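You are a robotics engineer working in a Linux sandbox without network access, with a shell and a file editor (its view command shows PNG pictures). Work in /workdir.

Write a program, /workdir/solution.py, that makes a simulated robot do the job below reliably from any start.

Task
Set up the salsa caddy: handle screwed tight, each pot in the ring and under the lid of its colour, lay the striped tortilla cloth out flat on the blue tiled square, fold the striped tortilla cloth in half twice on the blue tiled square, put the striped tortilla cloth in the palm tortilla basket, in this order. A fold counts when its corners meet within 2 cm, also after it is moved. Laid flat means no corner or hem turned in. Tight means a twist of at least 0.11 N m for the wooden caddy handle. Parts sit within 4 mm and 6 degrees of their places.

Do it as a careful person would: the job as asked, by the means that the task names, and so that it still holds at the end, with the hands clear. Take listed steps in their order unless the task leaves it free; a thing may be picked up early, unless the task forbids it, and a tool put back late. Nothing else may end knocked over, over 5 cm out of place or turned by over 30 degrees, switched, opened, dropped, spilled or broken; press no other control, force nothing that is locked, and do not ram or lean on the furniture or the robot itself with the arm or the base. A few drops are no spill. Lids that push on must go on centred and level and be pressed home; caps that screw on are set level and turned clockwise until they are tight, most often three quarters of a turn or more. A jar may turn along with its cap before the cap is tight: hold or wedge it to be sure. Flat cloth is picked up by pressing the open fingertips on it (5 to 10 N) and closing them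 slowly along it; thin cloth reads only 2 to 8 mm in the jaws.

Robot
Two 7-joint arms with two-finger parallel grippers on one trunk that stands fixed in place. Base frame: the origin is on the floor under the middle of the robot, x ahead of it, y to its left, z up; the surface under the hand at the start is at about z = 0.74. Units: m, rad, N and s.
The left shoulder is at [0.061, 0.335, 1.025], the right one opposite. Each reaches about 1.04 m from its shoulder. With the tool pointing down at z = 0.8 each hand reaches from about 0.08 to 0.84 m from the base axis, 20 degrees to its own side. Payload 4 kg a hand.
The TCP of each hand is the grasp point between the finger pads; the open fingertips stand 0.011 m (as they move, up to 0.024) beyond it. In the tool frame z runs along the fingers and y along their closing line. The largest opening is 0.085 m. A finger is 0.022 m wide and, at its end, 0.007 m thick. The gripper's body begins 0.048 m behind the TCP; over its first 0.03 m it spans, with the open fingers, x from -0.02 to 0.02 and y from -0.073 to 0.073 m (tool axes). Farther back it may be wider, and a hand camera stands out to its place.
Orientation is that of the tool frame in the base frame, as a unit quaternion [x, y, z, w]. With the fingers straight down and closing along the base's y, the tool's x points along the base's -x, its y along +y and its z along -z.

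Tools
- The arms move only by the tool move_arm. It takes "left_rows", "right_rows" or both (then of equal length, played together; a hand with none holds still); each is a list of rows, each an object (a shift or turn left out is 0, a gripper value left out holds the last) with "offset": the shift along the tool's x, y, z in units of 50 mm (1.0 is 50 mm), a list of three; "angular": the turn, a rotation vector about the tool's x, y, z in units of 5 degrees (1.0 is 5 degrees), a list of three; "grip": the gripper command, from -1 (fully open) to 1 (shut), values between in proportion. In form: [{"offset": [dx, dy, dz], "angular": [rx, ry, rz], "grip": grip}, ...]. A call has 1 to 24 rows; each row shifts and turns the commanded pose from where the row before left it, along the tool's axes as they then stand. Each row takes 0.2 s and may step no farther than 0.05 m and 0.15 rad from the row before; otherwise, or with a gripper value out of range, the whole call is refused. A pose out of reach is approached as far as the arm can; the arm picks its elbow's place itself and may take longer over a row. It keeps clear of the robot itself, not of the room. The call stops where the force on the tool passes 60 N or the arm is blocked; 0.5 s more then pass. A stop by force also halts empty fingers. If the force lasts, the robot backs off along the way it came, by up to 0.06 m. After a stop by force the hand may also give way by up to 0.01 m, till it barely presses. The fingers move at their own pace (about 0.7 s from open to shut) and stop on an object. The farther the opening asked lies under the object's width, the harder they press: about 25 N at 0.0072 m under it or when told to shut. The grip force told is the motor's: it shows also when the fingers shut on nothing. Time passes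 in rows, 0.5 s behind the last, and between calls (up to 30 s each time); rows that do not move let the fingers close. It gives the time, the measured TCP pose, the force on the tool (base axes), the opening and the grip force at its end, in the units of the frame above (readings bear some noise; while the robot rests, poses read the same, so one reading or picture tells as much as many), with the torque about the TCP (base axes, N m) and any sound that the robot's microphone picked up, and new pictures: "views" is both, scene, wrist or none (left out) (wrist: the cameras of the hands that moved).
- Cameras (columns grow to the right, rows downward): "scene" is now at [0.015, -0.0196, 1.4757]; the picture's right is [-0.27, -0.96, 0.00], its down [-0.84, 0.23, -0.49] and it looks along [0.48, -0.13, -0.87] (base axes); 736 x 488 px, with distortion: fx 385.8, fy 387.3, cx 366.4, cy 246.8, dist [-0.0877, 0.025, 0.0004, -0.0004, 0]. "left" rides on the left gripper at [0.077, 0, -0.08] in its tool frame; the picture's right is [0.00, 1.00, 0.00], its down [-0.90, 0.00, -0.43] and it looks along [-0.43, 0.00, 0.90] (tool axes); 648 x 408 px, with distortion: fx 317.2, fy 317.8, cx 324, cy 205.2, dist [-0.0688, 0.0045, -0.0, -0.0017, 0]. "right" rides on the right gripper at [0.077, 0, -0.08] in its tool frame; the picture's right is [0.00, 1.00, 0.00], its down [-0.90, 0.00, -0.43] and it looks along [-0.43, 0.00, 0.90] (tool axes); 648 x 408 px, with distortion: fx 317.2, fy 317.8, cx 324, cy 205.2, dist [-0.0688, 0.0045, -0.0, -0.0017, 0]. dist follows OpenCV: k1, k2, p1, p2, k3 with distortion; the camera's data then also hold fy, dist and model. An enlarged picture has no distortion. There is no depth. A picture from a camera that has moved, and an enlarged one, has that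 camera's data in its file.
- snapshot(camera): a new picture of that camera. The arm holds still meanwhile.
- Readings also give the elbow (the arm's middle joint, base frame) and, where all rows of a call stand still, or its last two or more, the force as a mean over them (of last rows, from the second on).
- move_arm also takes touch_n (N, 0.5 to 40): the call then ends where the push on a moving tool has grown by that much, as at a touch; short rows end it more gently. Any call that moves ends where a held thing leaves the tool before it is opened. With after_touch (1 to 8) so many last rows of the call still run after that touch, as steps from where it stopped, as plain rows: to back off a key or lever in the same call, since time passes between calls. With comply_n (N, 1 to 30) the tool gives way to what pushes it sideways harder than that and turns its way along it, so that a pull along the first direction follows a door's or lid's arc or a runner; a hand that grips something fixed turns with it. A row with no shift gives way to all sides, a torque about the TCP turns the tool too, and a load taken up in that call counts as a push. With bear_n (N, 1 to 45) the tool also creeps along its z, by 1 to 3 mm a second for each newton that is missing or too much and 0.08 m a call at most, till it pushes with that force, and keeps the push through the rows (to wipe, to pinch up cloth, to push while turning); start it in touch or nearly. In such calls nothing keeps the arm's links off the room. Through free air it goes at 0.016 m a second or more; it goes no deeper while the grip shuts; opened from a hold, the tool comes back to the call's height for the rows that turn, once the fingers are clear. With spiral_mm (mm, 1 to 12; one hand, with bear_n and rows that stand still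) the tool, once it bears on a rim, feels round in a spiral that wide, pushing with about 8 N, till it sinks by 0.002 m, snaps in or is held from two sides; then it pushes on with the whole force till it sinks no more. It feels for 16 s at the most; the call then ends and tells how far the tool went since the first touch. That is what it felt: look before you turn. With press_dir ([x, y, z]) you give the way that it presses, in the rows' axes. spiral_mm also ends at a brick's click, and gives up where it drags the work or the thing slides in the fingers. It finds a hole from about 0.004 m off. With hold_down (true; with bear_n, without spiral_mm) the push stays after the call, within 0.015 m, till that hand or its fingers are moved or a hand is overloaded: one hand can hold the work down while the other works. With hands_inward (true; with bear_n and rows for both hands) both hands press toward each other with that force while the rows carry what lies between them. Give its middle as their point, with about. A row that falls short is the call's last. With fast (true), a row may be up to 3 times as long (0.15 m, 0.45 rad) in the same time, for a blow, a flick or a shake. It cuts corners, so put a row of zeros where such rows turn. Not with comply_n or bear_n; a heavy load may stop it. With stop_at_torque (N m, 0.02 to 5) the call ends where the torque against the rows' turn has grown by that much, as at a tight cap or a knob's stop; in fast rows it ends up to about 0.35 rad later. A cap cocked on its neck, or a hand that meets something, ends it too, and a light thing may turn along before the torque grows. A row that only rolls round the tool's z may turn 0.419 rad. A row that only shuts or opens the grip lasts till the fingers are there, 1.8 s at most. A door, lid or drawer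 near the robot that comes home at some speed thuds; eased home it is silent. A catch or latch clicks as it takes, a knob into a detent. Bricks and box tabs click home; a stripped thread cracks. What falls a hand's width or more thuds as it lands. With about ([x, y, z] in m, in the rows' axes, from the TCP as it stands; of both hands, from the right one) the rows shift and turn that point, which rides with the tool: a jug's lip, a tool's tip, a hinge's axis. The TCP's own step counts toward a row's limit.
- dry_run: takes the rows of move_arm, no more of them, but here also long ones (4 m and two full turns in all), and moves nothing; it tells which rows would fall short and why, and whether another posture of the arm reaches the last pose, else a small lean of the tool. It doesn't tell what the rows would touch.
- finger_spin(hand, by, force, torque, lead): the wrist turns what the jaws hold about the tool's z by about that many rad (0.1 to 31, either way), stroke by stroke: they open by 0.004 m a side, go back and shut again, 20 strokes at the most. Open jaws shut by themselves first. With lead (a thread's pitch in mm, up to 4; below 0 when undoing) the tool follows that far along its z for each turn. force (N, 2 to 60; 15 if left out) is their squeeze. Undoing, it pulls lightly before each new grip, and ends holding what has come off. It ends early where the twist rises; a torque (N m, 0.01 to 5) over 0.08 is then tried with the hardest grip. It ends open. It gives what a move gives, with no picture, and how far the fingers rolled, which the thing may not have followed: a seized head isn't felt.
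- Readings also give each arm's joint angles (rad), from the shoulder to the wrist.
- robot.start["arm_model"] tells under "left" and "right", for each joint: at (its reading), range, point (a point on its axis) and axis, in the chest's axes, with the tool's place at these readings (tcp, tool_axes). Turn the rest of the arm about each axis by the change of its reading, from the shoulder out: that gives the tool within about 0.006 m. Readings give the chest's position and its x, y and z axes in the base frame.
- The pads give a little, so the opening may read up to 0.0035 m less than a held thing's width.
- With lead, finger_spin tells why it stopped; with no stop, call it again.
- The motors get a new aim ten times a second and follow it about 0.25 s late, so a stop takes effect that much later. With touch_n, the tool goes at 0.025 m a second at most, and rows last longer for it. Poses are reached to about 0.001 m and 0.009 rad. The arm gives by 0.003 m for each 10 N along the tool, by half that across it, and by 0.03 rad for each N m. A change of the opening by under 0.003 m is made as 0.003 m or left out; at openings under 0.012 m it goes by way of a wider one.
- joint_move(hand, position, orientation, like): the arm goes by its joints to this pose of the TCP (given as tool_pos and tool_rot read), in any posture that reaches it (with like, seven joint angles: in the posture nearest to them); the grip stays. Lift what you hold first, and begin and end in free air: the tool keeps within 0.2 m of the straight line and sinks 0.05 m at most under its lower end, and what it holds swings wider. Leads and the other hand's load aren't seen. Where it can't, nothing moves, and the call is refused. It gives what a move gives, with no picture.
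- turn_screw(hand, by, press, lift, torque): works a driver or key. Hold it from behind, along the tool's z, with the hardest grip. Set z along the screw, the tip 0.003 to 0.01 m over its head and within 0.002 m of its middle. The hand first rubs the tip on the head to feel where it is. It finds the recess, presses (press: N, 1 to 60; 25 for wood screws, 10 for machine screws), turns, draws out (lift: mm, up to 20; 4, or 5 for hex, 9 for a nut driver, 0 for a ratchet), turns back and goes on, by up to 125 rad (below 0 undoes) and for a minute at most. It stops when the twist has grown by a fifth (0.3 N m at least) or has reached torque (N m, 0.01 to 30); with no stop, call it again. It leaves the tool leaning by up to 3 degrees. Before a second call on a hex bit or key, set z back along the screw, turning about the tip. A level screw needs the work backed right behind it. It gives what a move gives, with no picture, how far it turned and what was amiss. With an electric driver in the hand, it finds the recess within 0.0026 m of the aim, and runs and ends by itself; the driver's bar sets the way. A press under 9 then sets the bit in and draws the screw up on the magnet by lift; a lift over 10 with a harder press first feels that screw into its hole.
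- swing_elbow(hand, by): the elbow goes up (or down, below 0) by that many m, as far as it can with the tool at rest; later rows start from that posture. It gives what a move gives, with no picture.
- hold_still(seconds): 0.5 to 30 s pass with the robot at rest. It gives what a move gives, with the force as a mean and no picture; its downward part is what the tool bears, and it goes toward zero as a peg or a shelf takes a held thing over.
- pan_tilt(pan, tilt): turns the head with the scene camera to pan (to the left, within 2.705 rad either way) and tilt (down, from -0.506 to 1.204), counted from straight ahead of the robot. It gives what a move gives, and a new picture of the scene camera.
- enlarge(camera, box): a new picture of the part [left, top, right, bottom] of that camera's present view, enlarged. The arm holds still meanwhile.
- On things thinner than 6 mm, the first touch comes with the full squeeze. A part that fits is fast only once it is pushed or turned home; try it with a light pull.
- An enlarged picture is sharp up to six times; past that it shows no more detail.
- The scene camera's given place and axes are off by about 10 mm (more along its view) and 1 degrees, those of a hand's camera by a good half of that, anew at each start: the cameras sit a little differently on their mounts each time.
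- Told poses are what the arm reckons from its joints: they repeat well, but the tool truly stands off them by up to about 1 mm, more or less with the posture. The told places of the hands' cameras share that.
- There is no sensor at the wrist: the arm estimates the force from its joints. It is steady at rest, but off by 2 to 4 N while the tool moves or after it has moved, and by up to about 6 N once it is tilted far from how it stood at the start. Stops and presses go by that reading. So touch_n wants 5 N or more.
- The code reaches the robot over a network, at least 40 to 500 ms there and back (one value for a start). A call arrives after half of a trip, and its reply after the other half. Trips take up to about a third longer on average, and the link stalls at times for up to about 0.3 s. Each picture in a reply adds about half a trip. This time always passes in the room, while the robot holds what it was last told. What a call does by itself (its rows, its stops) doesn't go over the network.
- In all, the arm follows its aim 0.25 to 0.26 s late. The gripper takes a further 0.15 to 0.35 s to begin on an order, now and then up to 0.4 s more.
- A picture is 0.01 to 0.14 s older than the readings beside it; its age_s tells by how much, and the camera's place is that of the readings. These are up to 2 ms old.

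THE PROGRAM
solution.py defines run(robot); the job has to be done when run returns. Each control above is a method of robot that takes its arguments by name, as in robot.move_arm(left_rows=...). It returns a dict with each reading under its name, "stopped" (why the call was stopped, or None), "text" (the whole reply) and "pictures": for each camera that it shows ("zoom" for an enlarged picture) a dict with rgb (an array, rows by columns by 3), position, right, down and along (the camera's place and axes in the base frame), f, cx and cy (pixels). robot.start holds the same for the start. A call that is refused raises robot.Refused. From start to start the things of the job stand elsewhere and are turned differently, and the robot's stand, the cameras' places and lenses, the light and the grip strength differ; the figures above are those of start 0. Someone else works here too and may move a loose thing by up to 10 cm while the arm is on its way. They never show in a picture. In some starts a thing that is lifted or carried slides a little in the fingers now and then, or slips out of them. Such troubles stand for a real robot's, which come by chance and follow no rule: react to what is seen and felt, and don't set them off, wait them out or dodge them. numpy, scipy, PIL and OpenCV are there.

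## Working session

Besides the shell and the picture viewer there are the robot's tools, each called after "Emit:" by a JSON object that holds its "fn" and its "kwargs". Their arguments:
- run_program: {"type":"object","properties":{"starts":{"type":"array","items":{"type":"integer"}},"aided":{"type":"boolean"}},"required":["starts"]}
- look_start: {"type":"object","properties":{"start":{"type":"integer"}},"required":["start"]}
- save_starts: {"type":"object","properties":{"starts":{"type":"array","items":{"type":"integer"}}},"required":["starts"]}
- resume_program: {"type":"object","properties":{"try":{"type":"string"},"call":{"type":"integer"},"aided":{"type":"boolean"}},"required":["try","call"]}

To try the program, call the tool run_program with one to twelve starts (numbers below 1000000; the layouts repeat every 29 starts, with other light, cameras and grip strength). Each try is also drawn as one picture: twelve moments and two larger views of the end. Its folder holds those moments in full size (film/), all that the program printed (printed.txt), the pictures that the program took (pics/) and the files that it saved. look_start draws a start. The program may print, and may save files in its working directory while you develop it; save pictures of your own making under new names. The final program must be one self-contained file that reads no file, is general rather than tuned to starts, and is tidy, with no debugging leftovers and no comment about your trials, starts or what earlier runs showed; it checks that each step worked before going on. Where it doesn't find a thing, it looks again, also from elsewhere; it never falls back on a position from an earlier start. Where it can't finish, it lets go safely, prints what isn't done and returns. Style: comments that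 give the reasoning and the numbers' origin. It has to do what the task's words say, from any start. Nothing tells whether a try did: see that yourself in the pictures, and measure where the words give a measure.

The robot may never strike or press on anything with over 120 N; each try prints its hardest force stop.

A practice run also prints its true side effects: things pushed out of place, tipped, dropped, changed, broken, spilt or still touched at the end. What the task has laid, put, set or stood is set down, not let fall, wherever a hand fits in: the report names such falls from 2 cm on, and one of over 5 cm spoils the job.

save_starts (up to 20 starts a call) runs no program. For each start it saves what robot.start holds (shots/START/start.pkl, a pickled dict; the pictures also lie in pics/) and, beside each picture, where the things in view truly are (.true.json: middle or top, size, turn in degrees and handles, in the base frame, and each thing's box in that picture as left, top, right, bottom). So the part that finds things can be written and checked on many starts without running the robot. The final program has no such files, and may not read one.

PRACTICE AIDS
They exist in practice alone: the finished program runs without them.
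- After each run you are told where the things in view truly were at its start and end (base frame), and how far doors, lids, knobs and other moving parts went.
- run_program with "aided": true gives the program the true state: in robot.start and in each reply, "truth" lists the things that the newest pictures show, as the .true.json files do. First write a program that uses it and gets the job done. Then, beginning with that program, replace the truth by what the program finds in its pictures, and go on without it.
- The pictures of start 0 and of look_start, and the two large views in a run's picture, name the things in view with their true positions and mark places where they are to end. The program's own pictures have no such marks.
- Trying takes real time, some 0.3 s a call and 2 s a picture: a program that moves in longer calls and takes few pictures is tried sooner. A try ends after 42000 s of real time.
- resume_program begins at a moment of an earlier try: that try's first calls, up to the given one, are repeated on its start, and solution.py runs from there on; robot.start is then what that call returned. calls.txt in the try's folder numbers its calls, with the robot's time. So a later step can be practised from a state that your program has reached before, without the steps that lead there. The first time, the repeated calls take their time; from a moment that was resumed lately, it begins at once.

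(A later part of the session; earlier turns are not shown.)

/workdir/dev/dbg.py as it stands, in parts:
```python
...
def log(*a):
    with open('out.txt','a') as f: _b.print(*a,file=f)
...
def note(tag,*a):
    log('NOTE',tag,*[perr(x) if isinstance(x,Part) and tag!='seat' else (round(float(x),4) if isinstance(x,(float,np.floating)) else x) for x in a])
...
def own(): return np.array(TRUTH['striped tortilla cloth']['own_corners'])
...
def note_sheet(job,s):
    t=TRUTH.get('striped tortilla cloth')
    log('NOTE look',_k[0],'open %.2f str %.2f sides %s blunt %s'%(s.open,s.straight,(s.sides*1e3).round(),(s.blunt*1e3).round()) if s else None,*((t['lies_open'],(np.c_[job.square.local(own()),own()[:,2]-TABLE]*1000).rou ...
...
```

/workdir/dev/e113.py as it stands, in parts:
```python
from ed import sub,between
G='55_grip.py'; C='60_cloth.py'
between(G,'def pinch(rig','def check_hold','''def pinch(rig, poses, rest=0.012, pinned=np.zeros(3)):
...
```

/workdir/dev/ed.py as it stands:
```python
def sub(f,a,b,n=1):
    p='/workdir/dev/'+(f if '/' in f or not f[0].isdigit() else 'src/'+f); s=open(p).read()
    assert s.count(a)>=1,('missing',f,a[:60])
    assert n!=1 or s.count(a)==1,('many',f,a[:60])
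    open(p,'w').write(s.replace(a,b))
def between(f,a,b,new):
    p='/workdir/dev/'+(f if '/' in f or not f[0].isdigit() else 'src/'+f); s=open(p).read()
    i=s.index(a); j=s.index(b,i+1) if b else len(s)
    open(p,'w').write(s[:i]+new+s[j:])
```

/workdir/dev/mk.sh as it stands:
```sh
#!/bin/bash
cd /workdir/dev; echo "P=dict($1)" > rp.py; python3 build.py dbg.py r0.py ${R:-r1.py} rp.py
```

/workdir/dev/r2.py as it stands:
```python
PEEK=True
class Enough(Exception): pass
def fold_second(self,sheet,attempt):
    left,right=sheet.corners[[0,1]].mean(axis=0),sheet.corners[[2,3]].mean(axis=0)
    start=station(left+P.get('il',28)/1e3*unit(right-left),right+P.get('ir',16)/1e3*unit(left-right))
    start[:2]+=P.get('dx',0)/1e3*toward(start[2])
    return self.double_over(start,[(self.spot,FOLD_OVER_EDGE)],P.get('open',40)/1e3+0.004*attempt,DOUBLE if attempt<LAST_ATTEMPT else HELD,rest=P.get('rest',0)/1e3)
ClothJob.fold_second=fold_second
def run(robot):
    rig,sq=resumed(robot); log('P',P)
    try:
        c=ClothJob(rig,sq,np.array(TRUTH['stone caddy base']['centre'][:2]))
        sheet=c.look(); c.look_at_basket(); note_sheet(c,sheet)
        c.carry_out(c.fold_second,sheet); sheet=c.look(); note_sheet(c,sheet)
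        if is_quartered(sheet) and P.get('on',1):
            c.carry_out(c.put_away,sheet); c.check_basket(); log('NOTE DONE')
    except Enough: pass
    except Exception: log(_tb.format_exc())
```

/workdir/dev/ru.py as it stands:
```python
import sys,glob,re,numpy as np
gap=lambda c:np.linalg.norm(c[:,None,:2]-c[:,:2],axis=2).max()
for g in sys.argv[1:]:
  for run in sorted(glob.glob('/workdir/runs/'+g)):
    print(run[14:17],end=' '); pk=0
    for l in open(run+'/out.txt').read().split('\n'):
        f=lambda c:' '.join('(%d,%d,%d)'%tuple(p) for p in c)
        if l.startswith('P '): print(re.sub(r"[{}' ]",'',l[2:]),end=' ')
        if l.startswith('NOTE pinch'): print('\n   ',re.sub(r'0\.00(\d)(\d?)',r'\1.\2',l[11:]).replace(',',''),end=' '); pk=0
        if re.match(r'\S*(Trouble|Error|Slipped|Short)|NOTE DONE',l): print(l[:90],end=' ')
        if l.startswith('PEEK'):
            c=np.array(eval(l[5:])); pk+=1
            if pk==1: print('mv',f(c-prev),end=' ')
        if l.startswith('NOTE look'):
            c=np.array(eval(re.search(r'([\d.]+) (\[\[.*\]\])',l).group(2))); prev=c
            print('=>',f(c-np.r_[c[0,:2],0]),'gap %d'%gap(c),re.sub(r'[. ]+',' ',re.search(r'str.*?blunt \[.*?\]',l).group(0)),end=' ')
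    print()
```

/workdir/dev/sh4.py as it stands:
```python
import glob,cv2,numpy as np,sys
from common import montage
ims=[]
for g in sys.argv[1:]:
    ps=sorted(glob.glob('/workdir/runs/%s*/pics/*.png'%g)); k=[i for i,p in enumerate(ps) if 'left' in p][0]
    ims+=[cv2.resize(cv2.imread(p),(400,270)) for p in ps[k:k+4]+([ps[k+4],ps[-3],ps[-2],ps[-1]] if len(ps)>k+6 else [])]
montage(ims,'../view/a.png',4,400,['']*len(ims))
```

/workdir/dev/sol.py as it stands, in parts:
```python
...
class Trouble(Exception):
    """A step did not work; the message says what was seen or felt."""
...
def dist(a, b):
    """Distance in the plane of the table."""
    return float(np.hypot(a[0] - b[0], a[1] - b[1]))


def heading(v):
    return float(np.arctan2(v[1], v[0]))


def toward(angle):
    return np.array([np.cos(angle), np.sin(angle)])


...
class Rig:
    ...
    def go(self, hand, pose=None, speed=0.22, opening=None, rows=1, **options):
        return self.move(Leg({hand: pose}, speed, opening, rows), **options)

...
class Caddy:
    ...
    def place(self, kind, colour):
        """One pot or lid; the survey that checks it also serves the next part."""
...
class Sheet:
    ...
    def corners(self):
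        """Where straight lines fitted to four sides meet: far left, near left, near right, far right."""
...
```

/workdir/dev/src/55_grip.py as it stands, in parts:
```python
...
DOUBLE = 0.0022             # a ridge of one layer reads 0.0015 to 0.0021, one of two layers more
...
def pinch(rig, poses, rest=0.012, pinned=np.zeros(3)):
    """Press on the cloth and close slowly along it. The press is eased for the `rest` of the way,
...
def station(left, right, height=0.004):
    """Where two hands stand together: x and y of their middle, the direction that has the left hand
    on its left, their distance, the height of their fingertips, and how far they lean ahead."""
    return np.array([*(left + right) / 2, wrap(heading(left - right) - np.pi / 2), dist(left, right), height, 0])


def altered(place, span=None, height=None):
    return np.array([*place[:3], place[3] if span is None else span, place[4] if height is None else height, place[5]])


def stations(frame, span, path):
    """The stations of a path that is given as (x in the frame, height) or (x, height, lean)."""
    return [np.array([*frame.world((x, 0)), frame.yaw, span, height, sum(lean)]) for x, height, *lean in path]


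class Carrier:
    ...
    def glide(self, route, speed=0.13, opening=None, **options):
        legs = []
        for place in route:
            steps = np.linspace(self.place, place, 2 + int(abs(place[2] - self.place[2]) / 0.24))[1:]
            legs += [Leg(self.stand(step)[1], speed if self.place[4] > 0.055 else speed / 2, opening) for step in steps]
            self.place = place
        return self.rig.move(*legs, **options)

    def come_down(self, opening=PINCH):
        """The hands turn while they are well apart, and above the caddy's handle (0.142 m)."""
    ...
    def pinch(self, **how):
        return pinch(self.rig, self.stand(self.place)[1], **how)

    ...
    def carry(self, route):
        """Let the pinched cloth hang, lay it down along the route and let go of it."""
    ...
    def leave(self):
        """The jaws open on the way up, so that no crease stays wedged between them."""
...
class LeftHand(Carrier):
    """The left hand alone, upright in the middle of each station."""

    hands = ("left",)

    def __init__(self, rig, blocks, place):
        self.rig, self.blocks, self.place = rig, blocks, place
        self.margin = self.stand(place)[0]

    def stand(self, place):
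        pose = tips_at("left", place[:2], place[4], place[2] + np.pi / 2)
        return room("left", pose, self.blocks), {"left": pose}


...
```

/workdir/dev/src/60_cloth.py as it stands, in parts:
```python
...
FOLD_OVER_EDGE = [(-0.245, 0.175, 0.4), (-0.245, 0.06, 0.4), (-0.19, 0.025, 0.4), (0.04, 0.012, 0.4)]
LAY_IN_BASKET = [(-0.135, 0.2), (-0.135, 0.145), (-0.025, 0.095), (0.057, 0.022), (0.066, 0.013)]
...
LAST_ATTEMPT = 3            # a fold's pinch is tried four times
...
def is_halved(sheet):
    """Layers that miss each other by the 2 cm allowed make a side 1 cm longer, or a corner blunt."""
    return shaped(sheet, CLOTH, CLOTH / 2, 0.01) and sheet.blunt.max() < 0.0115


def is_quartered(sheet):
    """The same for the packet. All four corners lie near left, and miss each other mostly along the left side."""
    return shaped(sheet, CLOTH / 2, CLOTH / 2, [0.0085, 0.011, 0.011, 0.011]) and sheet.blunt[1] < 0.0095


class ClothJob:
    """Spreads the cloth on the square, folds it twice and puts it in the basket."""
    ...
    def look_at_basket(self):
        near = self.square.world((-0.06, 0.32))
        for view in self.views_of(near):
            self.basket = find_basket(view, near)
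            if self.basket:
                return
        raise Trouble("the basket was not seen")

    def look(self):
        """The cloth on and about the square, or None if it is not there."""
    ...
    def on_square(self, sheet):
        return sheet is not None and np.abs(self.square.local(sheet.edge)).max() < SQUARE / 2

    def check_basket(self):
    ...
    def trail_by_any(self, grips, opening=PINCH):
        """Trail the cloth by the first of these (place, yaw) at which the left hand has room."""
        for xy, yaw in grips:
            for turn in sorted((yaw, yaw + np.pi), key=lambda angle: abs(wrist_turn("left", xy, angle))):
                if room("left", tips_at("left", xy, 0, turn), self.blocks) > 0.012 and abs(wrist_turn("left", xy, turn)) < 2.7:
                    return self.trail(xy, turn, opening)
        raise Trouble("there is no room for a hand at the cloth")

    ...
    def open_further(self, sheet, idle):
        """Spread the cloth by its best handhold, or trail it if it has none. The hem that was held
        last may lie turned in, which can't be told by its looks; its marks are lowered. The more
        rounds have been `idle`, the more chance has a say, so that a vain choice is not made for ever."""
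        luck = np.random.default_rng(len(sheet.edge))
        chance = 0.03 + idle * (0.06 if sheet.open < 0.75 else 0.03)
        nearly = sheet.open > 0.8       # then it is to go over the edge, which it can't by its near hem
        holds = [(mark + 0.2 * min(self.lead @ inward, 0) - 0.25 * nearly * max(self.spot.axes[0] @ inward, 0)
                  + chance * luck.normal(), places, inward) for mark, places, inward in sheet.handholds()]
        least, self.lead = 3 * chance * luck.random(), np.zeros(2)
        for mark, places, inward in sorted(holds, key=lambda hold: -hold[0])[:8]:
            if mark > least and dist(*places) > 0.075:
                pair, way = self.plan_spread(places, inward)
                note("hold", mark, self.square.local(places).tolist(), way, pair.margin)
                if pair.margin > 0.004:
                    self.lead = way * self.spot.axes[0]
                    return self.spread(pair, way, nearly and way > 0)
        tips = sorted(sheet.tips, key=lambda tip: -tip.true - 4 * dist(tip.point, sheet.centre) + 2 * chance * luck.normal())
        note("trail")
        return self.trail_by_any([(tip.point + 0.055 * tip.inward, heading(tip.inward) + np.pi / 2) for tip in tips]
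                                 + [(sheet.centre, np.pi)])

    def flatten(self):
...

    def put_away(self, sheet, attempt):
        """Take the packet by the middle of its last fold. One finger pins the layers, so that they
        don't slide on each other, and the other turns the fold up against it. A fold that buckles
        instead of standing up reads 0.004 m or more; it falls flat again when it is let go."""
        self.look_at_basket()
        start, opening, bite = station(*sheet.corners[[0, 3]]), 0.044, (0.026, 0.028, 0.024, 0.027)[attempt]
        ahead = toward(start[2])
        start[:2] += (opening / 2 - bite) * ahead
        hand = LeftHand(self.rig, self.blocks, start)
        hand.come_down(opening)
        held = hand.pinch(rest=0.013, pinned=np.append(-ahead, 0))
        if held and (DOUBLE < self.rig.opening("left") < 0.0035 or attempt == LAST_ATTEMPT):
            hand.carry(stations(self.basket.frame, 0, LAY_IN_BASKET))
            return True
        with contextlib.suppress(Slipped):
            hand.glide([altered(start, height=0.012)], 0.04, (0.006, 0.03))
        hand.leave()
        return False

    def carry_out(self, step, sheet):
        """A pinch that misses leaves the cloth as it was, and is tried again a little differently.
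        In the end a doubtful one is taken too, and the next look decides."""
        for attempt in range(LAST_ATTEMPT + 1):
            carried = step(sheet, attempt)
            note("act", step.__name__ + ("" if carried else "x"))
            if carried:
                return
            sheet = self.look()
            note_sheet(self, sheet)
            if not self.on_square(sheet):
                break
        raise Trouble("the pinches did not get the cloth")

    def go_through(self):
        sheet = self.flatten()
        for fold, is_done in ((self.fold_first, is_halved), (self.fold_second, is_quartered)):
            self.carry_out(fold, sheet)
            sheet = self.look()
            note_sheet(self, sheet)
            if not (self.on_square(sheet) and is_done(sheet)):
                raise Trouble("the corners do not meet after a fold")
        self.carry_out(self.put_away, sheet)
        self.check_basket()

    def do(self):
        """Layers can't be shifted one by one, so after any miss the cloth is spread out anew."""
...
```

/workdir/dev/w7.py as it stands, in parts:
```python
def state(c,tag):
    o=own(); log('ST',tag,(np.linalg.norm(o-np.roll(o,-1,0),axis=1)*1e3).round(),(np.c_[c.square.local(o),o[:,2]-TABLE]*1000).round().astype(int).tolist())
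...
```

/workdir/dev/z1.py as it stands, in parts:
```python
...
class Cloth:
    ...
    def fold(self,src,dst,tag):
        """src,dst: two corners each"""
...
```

View /workdir/view/a.png

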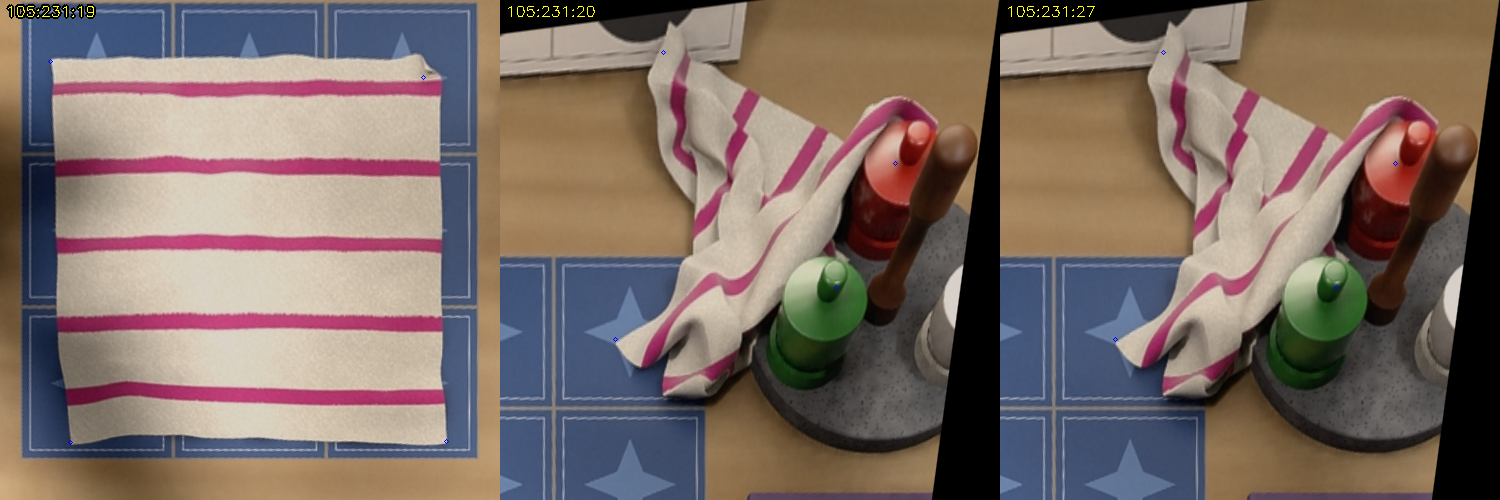

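```bash
cd /workdir/dev; python3 - <<'E'
from ed import sub,between
G='55_grip.py'; C='60_cloth.py'
sub(C,'''        note("trail")
        return self.trail_by_any([(tip.point + 0.055 * tip.inward, heading(tip.inward) + np.pi / 2) for tip in tips]
                                 + [(sheet.centre, np.pi)])''','''        inner = sorted(sheet.chart.xy[sheet.depth > 0.012][::50], key=lambda xy: dist(xy, sheet.centre))
        note("trail")
        return self.trail_by_any([(tip.point + 0.055 * tip.inward, heading(tip.inward) + np.pi / 2) for tip in tips]
                                 + [(xy, np.pi) for xy in inner])''')
sub(G,'''    """The left hand alone, upright in the middle of each station."""''','''    """The left hand alone, in the middle of each station."""''')
sub(G,'''place[2] + np.pi / 2)
        return room''','''place[2] + np.pi / 2,
                       place[5] * np.append(toward(place[2] + np.pi / 2), 0))
        return room''')
between(C,'    def put_away(','    def carry_out(','''    def move_packet(self, sheet, attempt, frame, path):
        """Take the packet by the middle of its last fold. One finger pins the layers, so that they
        don't slide on each other, and the other turns the fold up against it. A fold that buckles
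        instead of standing up reads 0.004 m or more; it falls flat again when it is let go."""
        start, opening, bite = station(*sheet.corners[[0, 3]]), 0.044, (0.026, 0.028, 0.024, 0.027)[attempt]
        ahead = toward(start[2])
        start[:2] += (opening / 2 - bite) * ahead
        hand = LeftHand(self.rig, self.blocks, start)
        hand.come_down(opening)
        held = hand.pinch(rest=0.013, pinned=np.append(-ahead, 0))
        if held and (DOUBLE < self.rig.opening("left") < 0.0035 or attempt == LAST_ATTEMPT):
            hand.carry(stations(frame, 0, path))
            return True
        with contextlib.suppress(Slipped):
            hand.glide([altered(start, height=0.012)], 0.04, (0.006, 0.03))
        hand.leave()
        return False

    def straighten(self, sheet, attempt):
        """Hanging the packet up once more evens out layers that have only landed badly."""
        return self.move_packet(sheet, attempt, self.spot, FOLD_OVER_EDGE)

    def put_away(self, sheet, attempt):
        self.look_at_basket()
        return self.move_packet(sheet, attempt, self.basket.frame, LAY_IN_BASKET)

''')
between(C,'    def go_through(','    def do(','''    def work_on_square(self, step, sheet):
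        """The cloth as it is seen after a step that is to leave it on the square."""
        self.carry_out(step, sheet)
        sheet = self.look()
        note_sheet(self, sheet)
        if not self.on_square(sheet):
            raise Trouble("the cloth is not on the square after a fold")
        return sheet

    def go_through(self):
        sheet = self.work_on_square(self.fold_first, self.flatten())
        if not is_halved(sheet):
            raise Trouble("the corners do not meet after the first fold")
        sheet = self.work_on_square(self.fold_second, sheet)
        if not is_quartered(sheet) and sheet.open < 0.29:
            sheet = self.work_on_square(self.straighten, sheet)
        if not is_quartered(sheet):
            raise Trouble("the corners do not meet after the second fold")
        self.carry_out(self.put_away, sheet)
        self.check_basket()

''')
E
cat > again.py <<'E'
_do=ClothJob.do
def _ddo(self):
    while True:
        _do(self); o=own(); log('NOTE act GOOD%.0f@%d'%(1e3*np.linalg.norm(o[:,None]-o,axis=2).max(),self.rig.state['clock']))
ClothJob.do=_ddo
E
sed -i "s/        if is_quartered(sheet) and P.get('on',1):/        if P.get('st'): sheet=c.work_on_square(c.straighten,sheet)\n&/" r2.py
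R=r2.py ./mk.sh "il=28,ir=20,dx=8,st=1,on=0"
```

```text
(no output)
```

Emit:
{"fn": "resume_program", "kwargs": {"try": "103_start130", "call": 137, "aided": true}}

```text
start 130: the program ran to its end; ended at 483 s after 77 calls; force stops 0; side effects: none; picture: runs/119_start130/film.png
truly, at the start (base frame, m): stone caddy base middle [0.559, -0.22, 0.756], turned -84.0 degrees; red salsa pot middle [0.363, -0.186, 0.769], turned 141.0 degrees; red pot lid middle [0.283, -0.288, 0.763], turned -88.0 degrees; green salsa pot middle [0.275, -0.47, 0.769], turned 65.0 degrees; green pot lid middle [0.285, -0.366, 0.763], turned -88.0 degrees; white cream pot middle [0.365, -0.363, 0.769], turned -88.0 degrees; white pot lid middle [0.28, -0.21, 0.763], turned -88.0 degrees; wooden caddy handle middle [0.357, -0.442, 0.81], turned -88.0 degrees; striped tortilla cloth middle [0.605, 0.383, 0.756], its own corners [[0.729, 0.35, 0.766], [0.675, 0.429, 0.743], [0.564, 0.349, 0.747], [0.629, 0.351, 0.747]], 24% lying open; blue tiled square top [0.415, 0.03, 0.74], turned 90.0 degrees; tortilla basket top [0.34, 0.361, 0.745], turned -88.0 degrees; palm tortilla basket middle [0.34, 0.361, 0.76], turned -88.0 degrees; caddy leaflet middle [0.821, -0.075, 0.873], turned -90.0 degrees; purple prep board middle [0.324, -0.322, 0.744], turned -88.0 degrees
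truly, at the end (base frame, m): stone caddy base middle [0.559, -0.22, 0.756], turned -84.0 degrees; red salsa pot middle [0.363, -0.186, 0.769], turned 141.0 degrees; red pot lid middle [0.283, -0.288, 0.763], turned -88.0 degrees; green salsa pot middle [0.275, -0.47, 0.769], turned 65.0 degrees; green pot lid middle [0.285, -0.366, 0.763], turned -88.0 degrees; white cream pot middle [0.365, -0.363, 0.769], turned -88.0 degrees; white pot lid middle [0.28, -0.21, 0.763], turned -88.0 degrees; wooden caddy handle middle [0.357, -0.442, 0.81], turned -88.0 degrees; striped tortilla cloth middle [0.391, 0.046, 0.744], its own corners [[0.314, 0.104, 0.743], [0.327, 0.118, 0.742], [0.319, 0.112, 0.748], [0.318, 0.111, 0.741]], 26% lying open; blue tiled square top [0.415, 0.03, 0.74], turned 90.0 degrees; tortilla basket top [0.34, 0.361, 0.745], turned -88.0 degrees; palm tortilla basket middle [0.34, 0.361, 0.76], turned -88.0 degrees; purple prep board middle [0.324, -0.322, 0.744], turned -88.0 degrees
```

```bash
cd /workdir/dev; python3 ru.py '119*'; python3 sh4.py 119
```

```text
119 il:28,ir:20,dx:8,st:1,on:0 => (0,0,1) (-278,-104,1) (-279,-105,6) (-2,-1,2) gap 298 str 0 93 sides [295 145 289 146 ] blunt [5 5 2 3 ] 
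    [3.1 4.1] [16.0 10.6] mv (-25,3,0) (16,2,0) (17,5,0) (-24,3,0) => (0,0,2) (-32,-30,1) (-28,-27,8) (2,-1,1) gap 44 str 0 86 sides [168 175 150 145 ] blunt [ 0 34 4 5 ] 
    [4.4] [9.3] => (0,0,2) (-27,-30,1) (-23,-26,8) (1,-1,1) gap 40 str 0 85 sides [162 177 150 141 ] blunt [ 1 31 4 4 ] 
    [4.4] [5.2] => (0,0,2) (-27,-30,1) (-23,-26,8) (1,-2,1) gap 40 str 0 85 sides [159 175 147 146 ] blunt [ 1 31 4 7 ] 
    [4.4] [4.9] => (0,0,2) (-27,-28,1) (-23,-25,8) (2,-1,1) gap 39 str 0 85 sides [157 176 147 145 ] blunt [ 0 31 5 5 ] 
    [4.1] [8.6] mv (-6,2,0) (-7,2,0) (-8,2,0) (-7,2,0) => (0,0,3) (13,14,2) (5,8,8) (4,7,1) gap 19 str 0 93 sides [153 152 148 144 ] blunt [7 8 3 2 ] 
```

View /workdir/view/a.png

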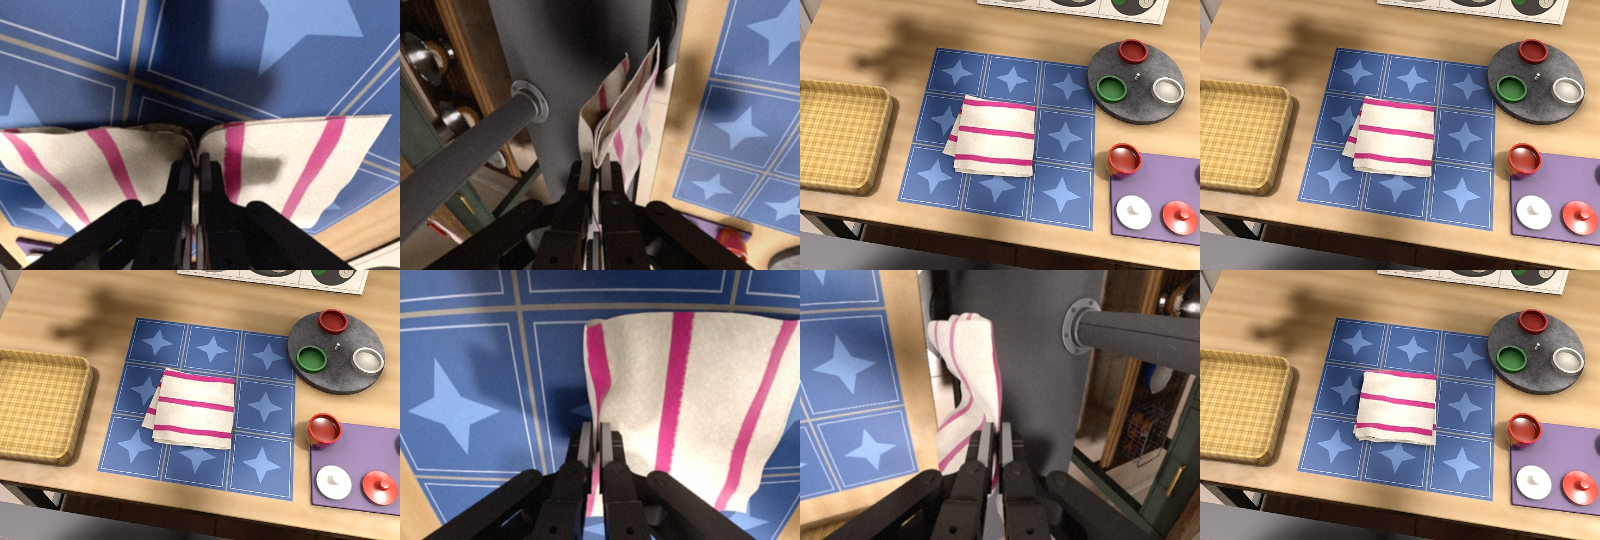

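```bash
cd /workdir/dev; wc -l src/*.py; cat src/60_cloth.py
```

```text
   151 src/00_head.py
   148 src/10_camera.py
   196 src/20_motion.py
   249 src/30_parts.py
   312 src/40_caddy.py
   228 src/50_sheet.py
   209 src/55_grip.py
   399 src/60_cloth.py
    54 src/90_main.py
  1946 total
# ---------------------------------------------------------------- the cloth's steps

# Ways of laying hanging cloth down, as (x from where its middle is to lie, height of the fingertips).
# They begin at a shallow slope, so that the lower hem is dragged into trailing, and go on at
# 45 degrees, at which the cloth neither slides nor piles up.
LAY_WHOLE = [(-0.18, 0.258), (-0.09, 0.218), (0.058, 0.055), (0.088, 0.025), (0.076, 0.004)]
# A loose layer or a curled corner that lands on the slippery tiles tucks under all the same. Drawn
# up over the table's front edge, 0.215 m from the square's middle, or the basket's rim, it must trail.
WHOLE_OVER_EDGE = [(-0.255, 0.29, 0.3), (-0.255, 0.19, 0.3), (-0.09, 0.13), (0.05, 0.04)] + LAY_WHOLE[-2:]
FOLD_OVER_EDGE = [(-0.245, 0.175, 0.4), (-0.245, 0.06, 0.4), (-0.19, 0.025, 0.4), (0.04, 0.012, 0.4)]
LAY_IN_BASKET = [(-0.135, 0.2), (-0.135, 0.145), (-0.025, 0.095), (0.057, 0.022), (0.066, 0.013)]
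SLACK = 0.014               # a line of the cloth that is seen so much too short has a kink; a smooth one lacks up to 0.012
LAST_ATTEMPT = 3            # a fold's pinch is tried four times
PATIENCE = 3600             # s of the robot's clock, after which the cloth is given up; one go at it takes about 500


def shaped(sheet, length, width, tolerance):
    """Whether the cloth's outline has these sides, and its stripes show no pleat."""
    return np.all(np.abs(sheet.sides - [length, width] * 2) < tolerance) and sheet.straight > 0.89


def is_flat(sheet):
    """A hem that is turned in takes 0.015 m or more off the sides, and 0.05 off the share that lies open."""
    return shaped(sheet, CLOTH, CLOTH, 0.016) and sheet.blunt.max() < 0.01 and 0.96 < sheet.open < 1.02


def is_halved(sheet):
    """Layers that miss each other by the 2 cm allowed make a side 1 cm longer, or a corner blunt."""
    return shaped(sheet, CLOTH, CLOTH / 2, 0.01) and sheet.blunt.max() < 0.0115


def is_quartered(sheet):
    """The same for the packet. All four corners lie near left, and miss each other mostly along the left side."""
    return shaped(sheet, CLOTH / 2, CLOTH / 2, [0.0085, 0.011, 0.011, 0.011]) and sheet.blunt[1] < 0.0095


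class ClothJob:
    """Spreads the cloth on the square, folds it twice and puts it in the basket."""

    def __init__(self, rig, square, caddy_centre):
        self.rig, self.square = rig, square
        self.stand_back()
        self.beside = [Block(Frame(caddy_centre), 2 * radius, radius, height)       # base with pots, knobs, handle
                       for radius, height in ((BASE_RADIUS, 0.065), (0.073, 0.085), (0.015, 0.143))]
        self.beside += find_board(rig.zoom(square.world((-0.08, -0.3)), 0.22), square)
        # The cloth has 0.027 m to spare on each side of the square; use them to leave the fingers room.
        hem = square.world(np.linspace((-CLOTH / 2, -CLOTH / 2), (CLOTH / 2, -CLOTH / 2), 30))
        crowding = 0.045 - min(block.outside(hem).min() for block in self.beside)
        self.spot = Frame(square.world((0, np.clip(crowding, 0, 0.014))), square.yaw)
        note("board", [(square.local(b.frame.centre), b.straight) for b in self.beside[3:]], crowding)
        self.basket = None
        self.lead = np.zeros(2)     # the side at which the hem that was held last has come to lie

    @property
    def blocks(self):
        """What the hands must keep off: also all that stands 0.055 m or more behind the square."""
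        return self.beside + [self.basket, Block(Frame(self.square.world((0.53, 0)), self.square.yaw), 0.6, 0, 0.27)]

    # ---- looking

    def stand_back(self):
        """Take both hands out of the head's view of the square."""
        rig = self.rig
        if min(rig.pos(hand)[2] for hand in HANDS) < TABLE + 0.19:
            rig.move(Leg({hand: within_reach(hand, *rig.raised(hand, 0.2)) for hand in HANDS}))
        rig.move(Leg({hand: reaching(hand, above((0.46, 0.6 * self.square.centre[1] + 0.38 * SIDE[hand]), 0.31), np.pi)
                      for hand in HANDS}))
        for hand in HANDS:
            rig.unwind(hand)

    def views_of(self, xy):
        """Views of a place left of the square: the head's, then the left hand's from two sides."""
        yield self.rig.zoom(xy, 0.3)
        for shift in (0.0, 0.08):
            yield self.rig.look_from("left", xy + (shift, -shift), 0.45)

    def look_at_basket(self):
        near = self.square.world((-0.06, 0.32))
        for view in self.views_of(near):
            self.basket = find_basket(view, near)
            if self.basket:
                return
        raise Trouble("the basket was not seen")

    def look(self):
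        """The cloth on and about the square, or None if it is not there."""
        self.stand_back()
        view = self.rig.zoom(self.square.world((0.02, 0.02)), 0.29)
        keep_look(view)
        try:
            return Sheet(view, Chart(self.square, (-0.21, 0.25), (-0.25, 0.3), 0.0015), self.beside)
        except Trouble:
            return None

    def on_square(self, sheet):
        return sheet is not None and np.abs(self.square.local(sheet.edge)).max() < SQUARE / 2

    def check_basket(self):
        self.stand_back()
        view = self.rig.look_from("left", self.basket.frame.centre, 0.33)
        keep_look(view)
        inside = Chart(self.basket.frame, (-BASKET / 2, BASKET / 2), (-BASKET / 2, BASKET / 2), 0.001)
        sheet = Sheet(view, inside, (), 0.01, fabric_on_weave)
        note_sheet(self, sheet)
        # A top layer that has slid may stay within the outline, but its stripes then bend.
        if not is_quartered(sheet) or sheet.straight < 0.925 or self.basket.outside(sheet.edge).max() > -0.002:
            raise Trouble("the cloth is not seen folded in the basket")

    # ---- spreading

    def trail(self, xy, yaw, opening=PINCH):
        """Hang the cloth up by one place and drag it down across the square, which draws a corner out behind."""
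        rig, hand = self.rig, "left"
        rig.move(Leg({hand: tips_at(hand, xy, 0.17, yaw)}, opening=opening), Leg({hand: tips_at(hand, xy, 0.014, yaw)}, 0.12))
        if not pinch(rig, {hand: tips_at(hand, xy, 0, yaw)}):
            raise Trouble("the pinch got no cloth")
        rig.go(hand, tips_at(hand, xy + 0.1 * (self.spot.centre - xy), 0.32, yaw), 0.18)
        self.drag_down(hand)

    def drag_down(self, hand):
        start, end = self.spot.world([(-0.15, -0.07), (0.12, 0.1)])
        yaw = np.pi - 0.6 * SIDE[hand]
        self.rig.move(Leg({hand: tips_at(hand, self.spot.world((0.03, 0.08)), 0.41, yaw)}, 0.18),
                      Leg({hand: tips_at(hand, start, 0.39, yaw)}, 0.12))
        check_hold(self.rig, [hand])
        self.rig.move(*(Leg({hand: tips_at(hand, start + share * (end - start), 0.39 - 0.38 * share, yaw)}, 0.15)
                        for share in (0.25, 0.5, 0.75, 1)))
        self.rig.move(Leg({hand: None}, opening=PINCH, rows=4), Leg({hand: tips_at(hand, end, 0.2, yaw)}, 0.15))

    def trail_by_any(self, grips, opening=PINCH):
        """Trail the cloth by the first of these (place, yaw) at which the left hand has room."""
        for xy, yaw in grips:
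            for turn in sorted((yaw, yaw + np.pi), key=lambda angle: abs(wrist_turn("left", xy, angle))):
                if room("left", tips_at("left", xy, 0, turn), self.blocks) > 0.012 and abs(wrist_turn("left", xy, turn)) < 2.7:
                    return self.trail(xy, turn, opening)
        raise Trouble("there is no room for a hand at the cloth")

    def fetch(self):
        """Bring the cloth to the square from wherever it lies."""
        chart = Chart(self.square, (-0.22, 0.45), (-0.3, 0.6), 0.002)
        for view in self.views_of(self.square.world((0.12, 0.33))):
            stripes = find_stripes(view, chart, 0.03)
            if stripes is not None:
                break
        else:
            raise Trouble("the cloth was not seen")
        # Seen from straight above, the heap's unknown height no longer shifts it.
        closer = find_stripes(self.rig.look_from("left", stripes.mean(axis=0), 0.33), chart, 0.03)
        stripes = stripes if closer is None else closer
        middle = stripes.mean(axis=0) + 0.015 * unit(self.square.centre - stripes.mean(axis=0))
        self.trail_by_any(((xy, np.pi) for xy in [middle] + sorted(stripes[::10], key=lambda xy: dist(xy, middle))), 0.05)

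    def plan_spread(self, places, inward):
        """The pair that takes the cloth by two places, and the direction (+1: away from the robot)
        in which it is then laid: the held hem goes first, so that its tuck opens outward."""
        plans = []
        for left, right in (places, places[::-1]):
            start = station(left, right)
            way = -np.sign(toward(start[2]) @ inward)
            if abs(start[2]) < CROSSED:
                route = stations(self.spot, start[3], [(-0.19 * way, 0.3), (0.12 * way, 0.004)])
                plans.append((Pair(self.rig, self.blocks, [start] + route), way))
        return max(plans, key=lambda plan: plan[0].margin + 0.002 * plan[1])

    def spread(self, pair, way, over_edge):
        """Hang the cloth up by two places, draw it taut between them and lay it down on the square."""
        rig, span = self.rig, pair.place[3]
        pair.come_down()
        if not pair.pinch():
            pair.smooth_out(pair.place)
            raise Trouble("a pinch got no cloth")
        hang = np.hypot(CLOTH, CLOTH - span)        # down to the farthest corner
        pair.lift(0.16, stations(self.spot, span, [(-0.04 * way, hang + 0.02)])[0])
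        if span < CLOTH - 2 * INSET - 0.015:
            taut = pair.glide([altered(pair.place, CLOTH - 2 * INSET)], 0.015, touch_n=5)
            span = dist(*(rig.pos(hand) + fingertips(0) * rig.rot(hand)[:, 2] for hand in HANDS)) - 0.01 * taut
            note("stretched", taut, span, [rig.opening(hand) for hand in HANDS])
            check_hold(rig, HANDS)
            pair.glide([altered(pair.place, span)])
        path = [(way * x, z) for x, z in [(-0.19, hang - 0.008)] + LAY_WHOLE]
        pair.glide(stations(self.spot, span, WHOLE_OVER_EDGE if over_edge else path))
        check_hold(rig, HANDS)
        # The last step back has brushed the hem outward; the hands go on and apart as they open.
        pair.smooth_out(stations(self.spot, span + 0.008, [(0.12 * way, 0.004)])[0])

    def pulls(self, sheet):
        """For each hem and diagonal: its number, how much it needs a pull, the places to press on,
        and where these must go to have it taut."""
        for side in range(4):
            ends = [side, (side + 1) % 4]
            first, second = sheet.corners[ends]
            hem, outward = Frame(first, heading(second - first)), toward(self.spot.yaw + (side + 1) * np.pi / 2)
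            local = hem.local(sheet.edge)
            reach = local[np.abs(local[:, 1]) < 0.016, 0]
            low, high = reach.min(), reach.max()
            places = hem.world([(low - 0.003, 0.012), (high + 0.003, 0.012)])       # on its outermost 8 mm
            shares = 0.003 + np.maximum([low, dist(first, second) - high], 0)       # the blunter end goes farther
            apart = np.clip(CLOTH + 0.006 - (high - low), 0.012, 0.045) * shares / shares.sum() * [-1, 1]
            # A hem is also drawn out toward its place, the more urgently if the opposite one lies beyond its own.
            short = CLOTH / 2 - 0.012 - (places - self.spot.centre) @ outward
            beyond = np.max((self.spot.centre - sheet.ends) @ outward) - CLOTH / 2
            yield (side, max(CLOTH - dist(*sheet.ends[ends]), beyond - 0.006), places,
                   places + np.outer(apart, hem.axes[0]) - np.outer(np.maximum(short, 0.002), hem.axes[1]))
        # Unequal diagonals make the first fold's halves miss each other lengthwise; the bend that they take
        # acts like 4 mm more on the first one. The shorter one is pulled after all hems.
        skew = dist(*sheet.corners[::2]) - dist(*sheet.corners[1::2]) + 0.004
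        ends = sheet.ends[int(skew > 0)::2]
        lack, outward = np.clip(np.sqrt(2) * CLOTH - dist(*ends), 0.008, 0.024), unit(ends - ends[::-1])
        for inset in (0.005, 0.025):
            yield 4, SLACK * (abs(skew) > 0.007), ends - inset * outward, ends + (lack / 2 - inset) * outward

    def plan_slide(self, places, goals):
        """The pair that slides from two places to their goals, and the station at which it ends."""
        routes = [[station(*places[::order]), station(*goals[::order])] for order in (1, -1)]
        return max(((Pair(self.rig, self.blocks, route), route[1]) for route in routes if abs(route[0][2]) < CROSSED),
                   key=lambda plan: plan[0].margin)

    def stretch(self, sheet, done):
        """Make the most needed pull that is not yet `done`. That takes out pleats, and the kinks that
        pinches leave near corners, which no hanging undoes. Returns whether there was one to make."""
        for line, need, places, goals in sorted(self.pulls(sheet), key=lambda pull: -pull[1]):
            if need >= SLACK and line not in done:
                pair, end = self.plan_slide(places, goals)
                note("act", "S%d:%d%s" % (line, need * 1000, "" if pair.margin > 0.002 else "x"))
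                if pair.margin > 0.002:
                    done.add(line)
                    pair.come_down(0.005)
                    pair.slide(end, 9)
                    pair.leave()
                    return True
        return False

    def open_further(self, sheet, idle):
        """Spread the cloth by its best handhold, or trail it if it has none. The hem that was held
        last may lie turned in, which can't be told by its looks; its marks are lowered. The more
        rounds have been `idle`, the more chance has a say, so that a vain choice is not made for ever."""
        luck = np.random.default_rng(len(sheet.edge))
        chance = 0.03 + idle * (0.06 if sheet.open < 0.75 else 0.03)
        nearly = sheet.open > 0.8       # then it is to go over the edge, which it can't by its near hem
        holds = [(mark + 0.2 * min(self.lead @ inward, 0) - 0.25 * nearly * max(self.spot.axes[0] @ inward, 0)
                  + chance * luck.normal(), places, inward) for mark, places, inward in sheet.handholds()]
        least, self.lead = 3 * chance * luck.random(), np.zeros(2)
        for mark, places, inward in sorted(holds, key=lambda hold: -hold[0])[:8]:
            if mark > least and dist(*places) > 0.075:
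                pair, way = self.plan_spread(places, inward)
                note("hold", mark, self.square.local(places).tolist(), way, pair.margin)
                if pair.margin > 0.004:
                    self.lead = way * self.spot.axes[0]
                    return self.spread(pair, way, nearly and way > 0)
        tips = sorted(sheet.tips, key=lambda tip: -tip.true - 4 * dist(tip.point, sheet.centre) + 2 * chance * luck.normal())
        inner = sorted(sheet.chart.xy[sheet.depth > 0.012][::50], key=lambda xy: dist(xy, sheet.centre))
        note("trail")
        return self.trail_by_any([(tip.point + 0.055 * tip.inward, heading(tip.inward) + np.pi / 2) for tip in tips]
                                 + [(xy, np.pi) for xy in inner])

    def flatten(self):
        best, idle, done = 0, 0, set()
        while self.rig.state["clock"] < PATIENCE:
            sheet = self.look()
            self.look_at_basket()
            note_sheet(self, sheet)
            try:
                if sheet is None or np.abs(self.square.local(sheet.centre)).max() > SQUARE / 2:
                    self.fetch()
                elif sheet.open > 0.78 and sheet.blunt.max() < 0.025 and self.stretch(sheet, done):
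                    continue
                elif self.on_square(sheet) and is_flat(sheet):
                    return sheet
                else:
                    best, idle = (sheet.open, 0) if sheet.open > best + 0.03 or idle > 4 else (best, idle + 1)
                    done.clear()
                    self.open_further(sheet, idle)
            except Trouble as trouble:
                print(f"flatten: {trouble}")
                self.recover()
        raise Trouble("the cloth did not come to lie flat")

    def recover(self):
        """After a slip or a stop: lay down what a hand still holds, and free both hands."""
        rig = self.rig
        holding = [hand for hand in HANDS if HELD < rig.opening(hand) < 0.011 and rig.pos(hand)[2] > TABLE + 0.07][:1]
        free = [hand for hand in HANDS if hand not in holding]
        rig.move(Leg(dict.fromkeys(free), opening=PINCH, rows=4))
        with contextlib.suppress(FellShort):
            rig.move(Leg({hand: within_reach(hand, *rig.raised(hand, 0.3 if holding else 0.2)) for hand in HANDS}))
            apart = np.append(rig.pos("left")[:2] - rig.pos("right")[:2], 0)
            shift = unit(apart) * max(0.0, 0.28 - np.linalg.norm(apart)) / len(free)
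            rig.move(Leg({hand: within_reach(hand, *rig.shifted(hand, SIDE[hand] * shift)) for hand in free}))
        for hand in free:
            rig.home(hand)
        for hand in holding:
            self.drag_down(hand)

    # ---- folding

    def double_over(self, start, paths, opening, least=HELD, **how):
        """Pinch the cloth at a station, let it hang from there, and lay it down along the paths,
        each of which comes with its frame. If a pinch misses, or the left jaws read under `least`,
        the ridge is smoothed out again instead. Returns whether the cloth was carried."""
        route = [place for frame, path in paths for place in stations(frame, start[3] - 0.001, path)]
        pair = Pair(self.rig, self.blocks, [start, route[0], altered(route[-1], height=0.05)])
        pair.come_down(opening)
        if not pair.pinch(**how) or self.rig.opening("left") < least:
            pair.smooth_out(start, opening + 0.01)
            return False
        pair.carry(route)
        return True

    def fold_first(self, sheet, attempt):
        """A pinch holds the cloth doubled, so a hem that is carried over comes down turned in.
        Instead the cloth is pinched on the line of the fold: its halves then hang side by side,
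        and are laid down together."""
        left, right = sheet.corners[[0, 1]].mean(axis=0), sheet.corners[[2, 3]].mean(axis=0)
        start = station(left + 0.026 * unit(right - left), right + 0.026 * unit(left - right))
        # They take a bend to the right about their inner end, which brings the next fold across the robot.
        pivot, yaw = self.square.world((-0.125, -0.1)), self.square.yaw
        bend = [Frame(pivot + 0.14 * toward(yaw + np.pi / 2 - turn), yaw - turn) for turn in np.linspace(0, 1.2, 7)]
        paths = [(Frame(self.square.world((0, 0.04)), yaw), FOLD_OVER_EDGE[:2]),
                 *((frame, [(0, 0.04, 0.2)]) for frame in bend), (bend[-1], [(0.035, 0.012, 0.1)])]
        return self.double_over(start, paths, PINCH + 0.004 * attempt)

    def fold_second(self, sheet, attempt):
        """The left side is the open one. The fingers hardly drag the lower layer there; it gets into
        the pinch only if that is well in from the hem, and is pressed on till the jaws are shut."""
        left, right = sheet.corners[[0, 1]].mean(axis=0), sheet.corners[[2, 3]].mean(axis=0)
        start = station(left + 0.028 * unit(right - left), right + 0.016 * unit(left - right))
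        return self.double_over(start, [(self.spot, FOLD_OVER_EDGE)], PINCH + 0.004 * attempt,
                                DOUBLE if attempt < LAST_ATTEMPT else HELD, rest=0)

    def move_packet(self, sheet, attempt, frame, path):
        """Take the packet by the middle of its last fold. One finger pins the layers, so that they
        don't slide on each other, and the other turns the fold up against it. A fold that buckles
        instead of standing up reads 0.004 m or more; it falls flat again when it is let go."""
        start, opening, bite = station(*sheet.corners[[0, 3]]), 0.044, (0.026, 0.028, 0.024, 0.027)[attempt]
        ahead = toward(start[2])
        start[:2] += (opening / 2 - bite) * ahead
        hand = LeftHand(self.rig, self.blocks, start)
        hand.come_down(opening)
        held = hand.pinch(rest=0.013, pinned=np.append(-ahead, 0))
        if held and (DOUBLE < self.rig.opening("left") < 0.0035 or attempt == LAST_ATTEMPT):
            hand.carry(stations(frame, 0, path))
            return True
        with contextlib.suppress(Slipped):
            hand.glide([altered(start, height=0.012)], 0.04, (0.006, 0.03))
        hand.leave()
        return False

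    def straighten(self, sheet, attempt):
        """Hanging the packet up once more evens out layers that have only landed badly."""
        return self.move_packet(sheet, attempt, self.spot, FOLD_OVER_EDGE)

    def put_away(self, sheet, attempt):
        self.look_at_basket()
        return self.move_packet(sheet, attempt, self.basket.frame, LAY_IN_BASKET)

    def carry_out(self, step, sheet):
        """A pinch that misses leaves the cloth as it was, and is tried again a little differently.
        In the end a doubtful one is taken too, and the next look decides."""
        for attempt in range(LAST_ATTEMPT + 1):
            carried = step(sheet, attempt)
            note("act", step.__name__ + ("" if carried else "x"))
            if carried:
                return
            sheet = self.look()
            note_sheet(self, sheet)
            if not self.on_square(sheet):
                break
        raise Trouble("the pinches did not get the cloth")

    def work_on_square(self, step, sheet):
        """The cloth as it is seen after a step that is to leave it on the square."""
        self.carry_out(step, sheet)
        sheet = self.look()
        note_sheet(self, sheet)
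        if not self.on_square(sheet):
            raise Trouble("the cloth is not on the square after a fold")
        return sheet

    def go_through(self):
        sheet = self.work_on_square(self.fold_first, self.flatten())
        if not is_halved(sheet):
            raise Trouble("the corners do not meet after the first fold")
        sheet = self.work_on_square(self.fold_second, sheet)
        if not is_quartered(sheet) and sheet.open < 0.29:
            sheet = self.work_on_square(self.straighten, sheet)
        if not is_quartered(sheet):
            raise Trouble("the corners do not meet after the second fold")
        self.carry_out(self.put_away, sheet)
        self.check_basket()

    def do(self):
        """Layers can't be shifted one by one, so after any miss the cloth is spread out anew."""
        while self.rig.state["clock"] < PATIENCE:
            try:
                return self.go_through()
            except Trouble as trouble:
                print(f"cloth: {trouble}")
                self.recover()
        raise Trouble("the time for the cloth is up")
```

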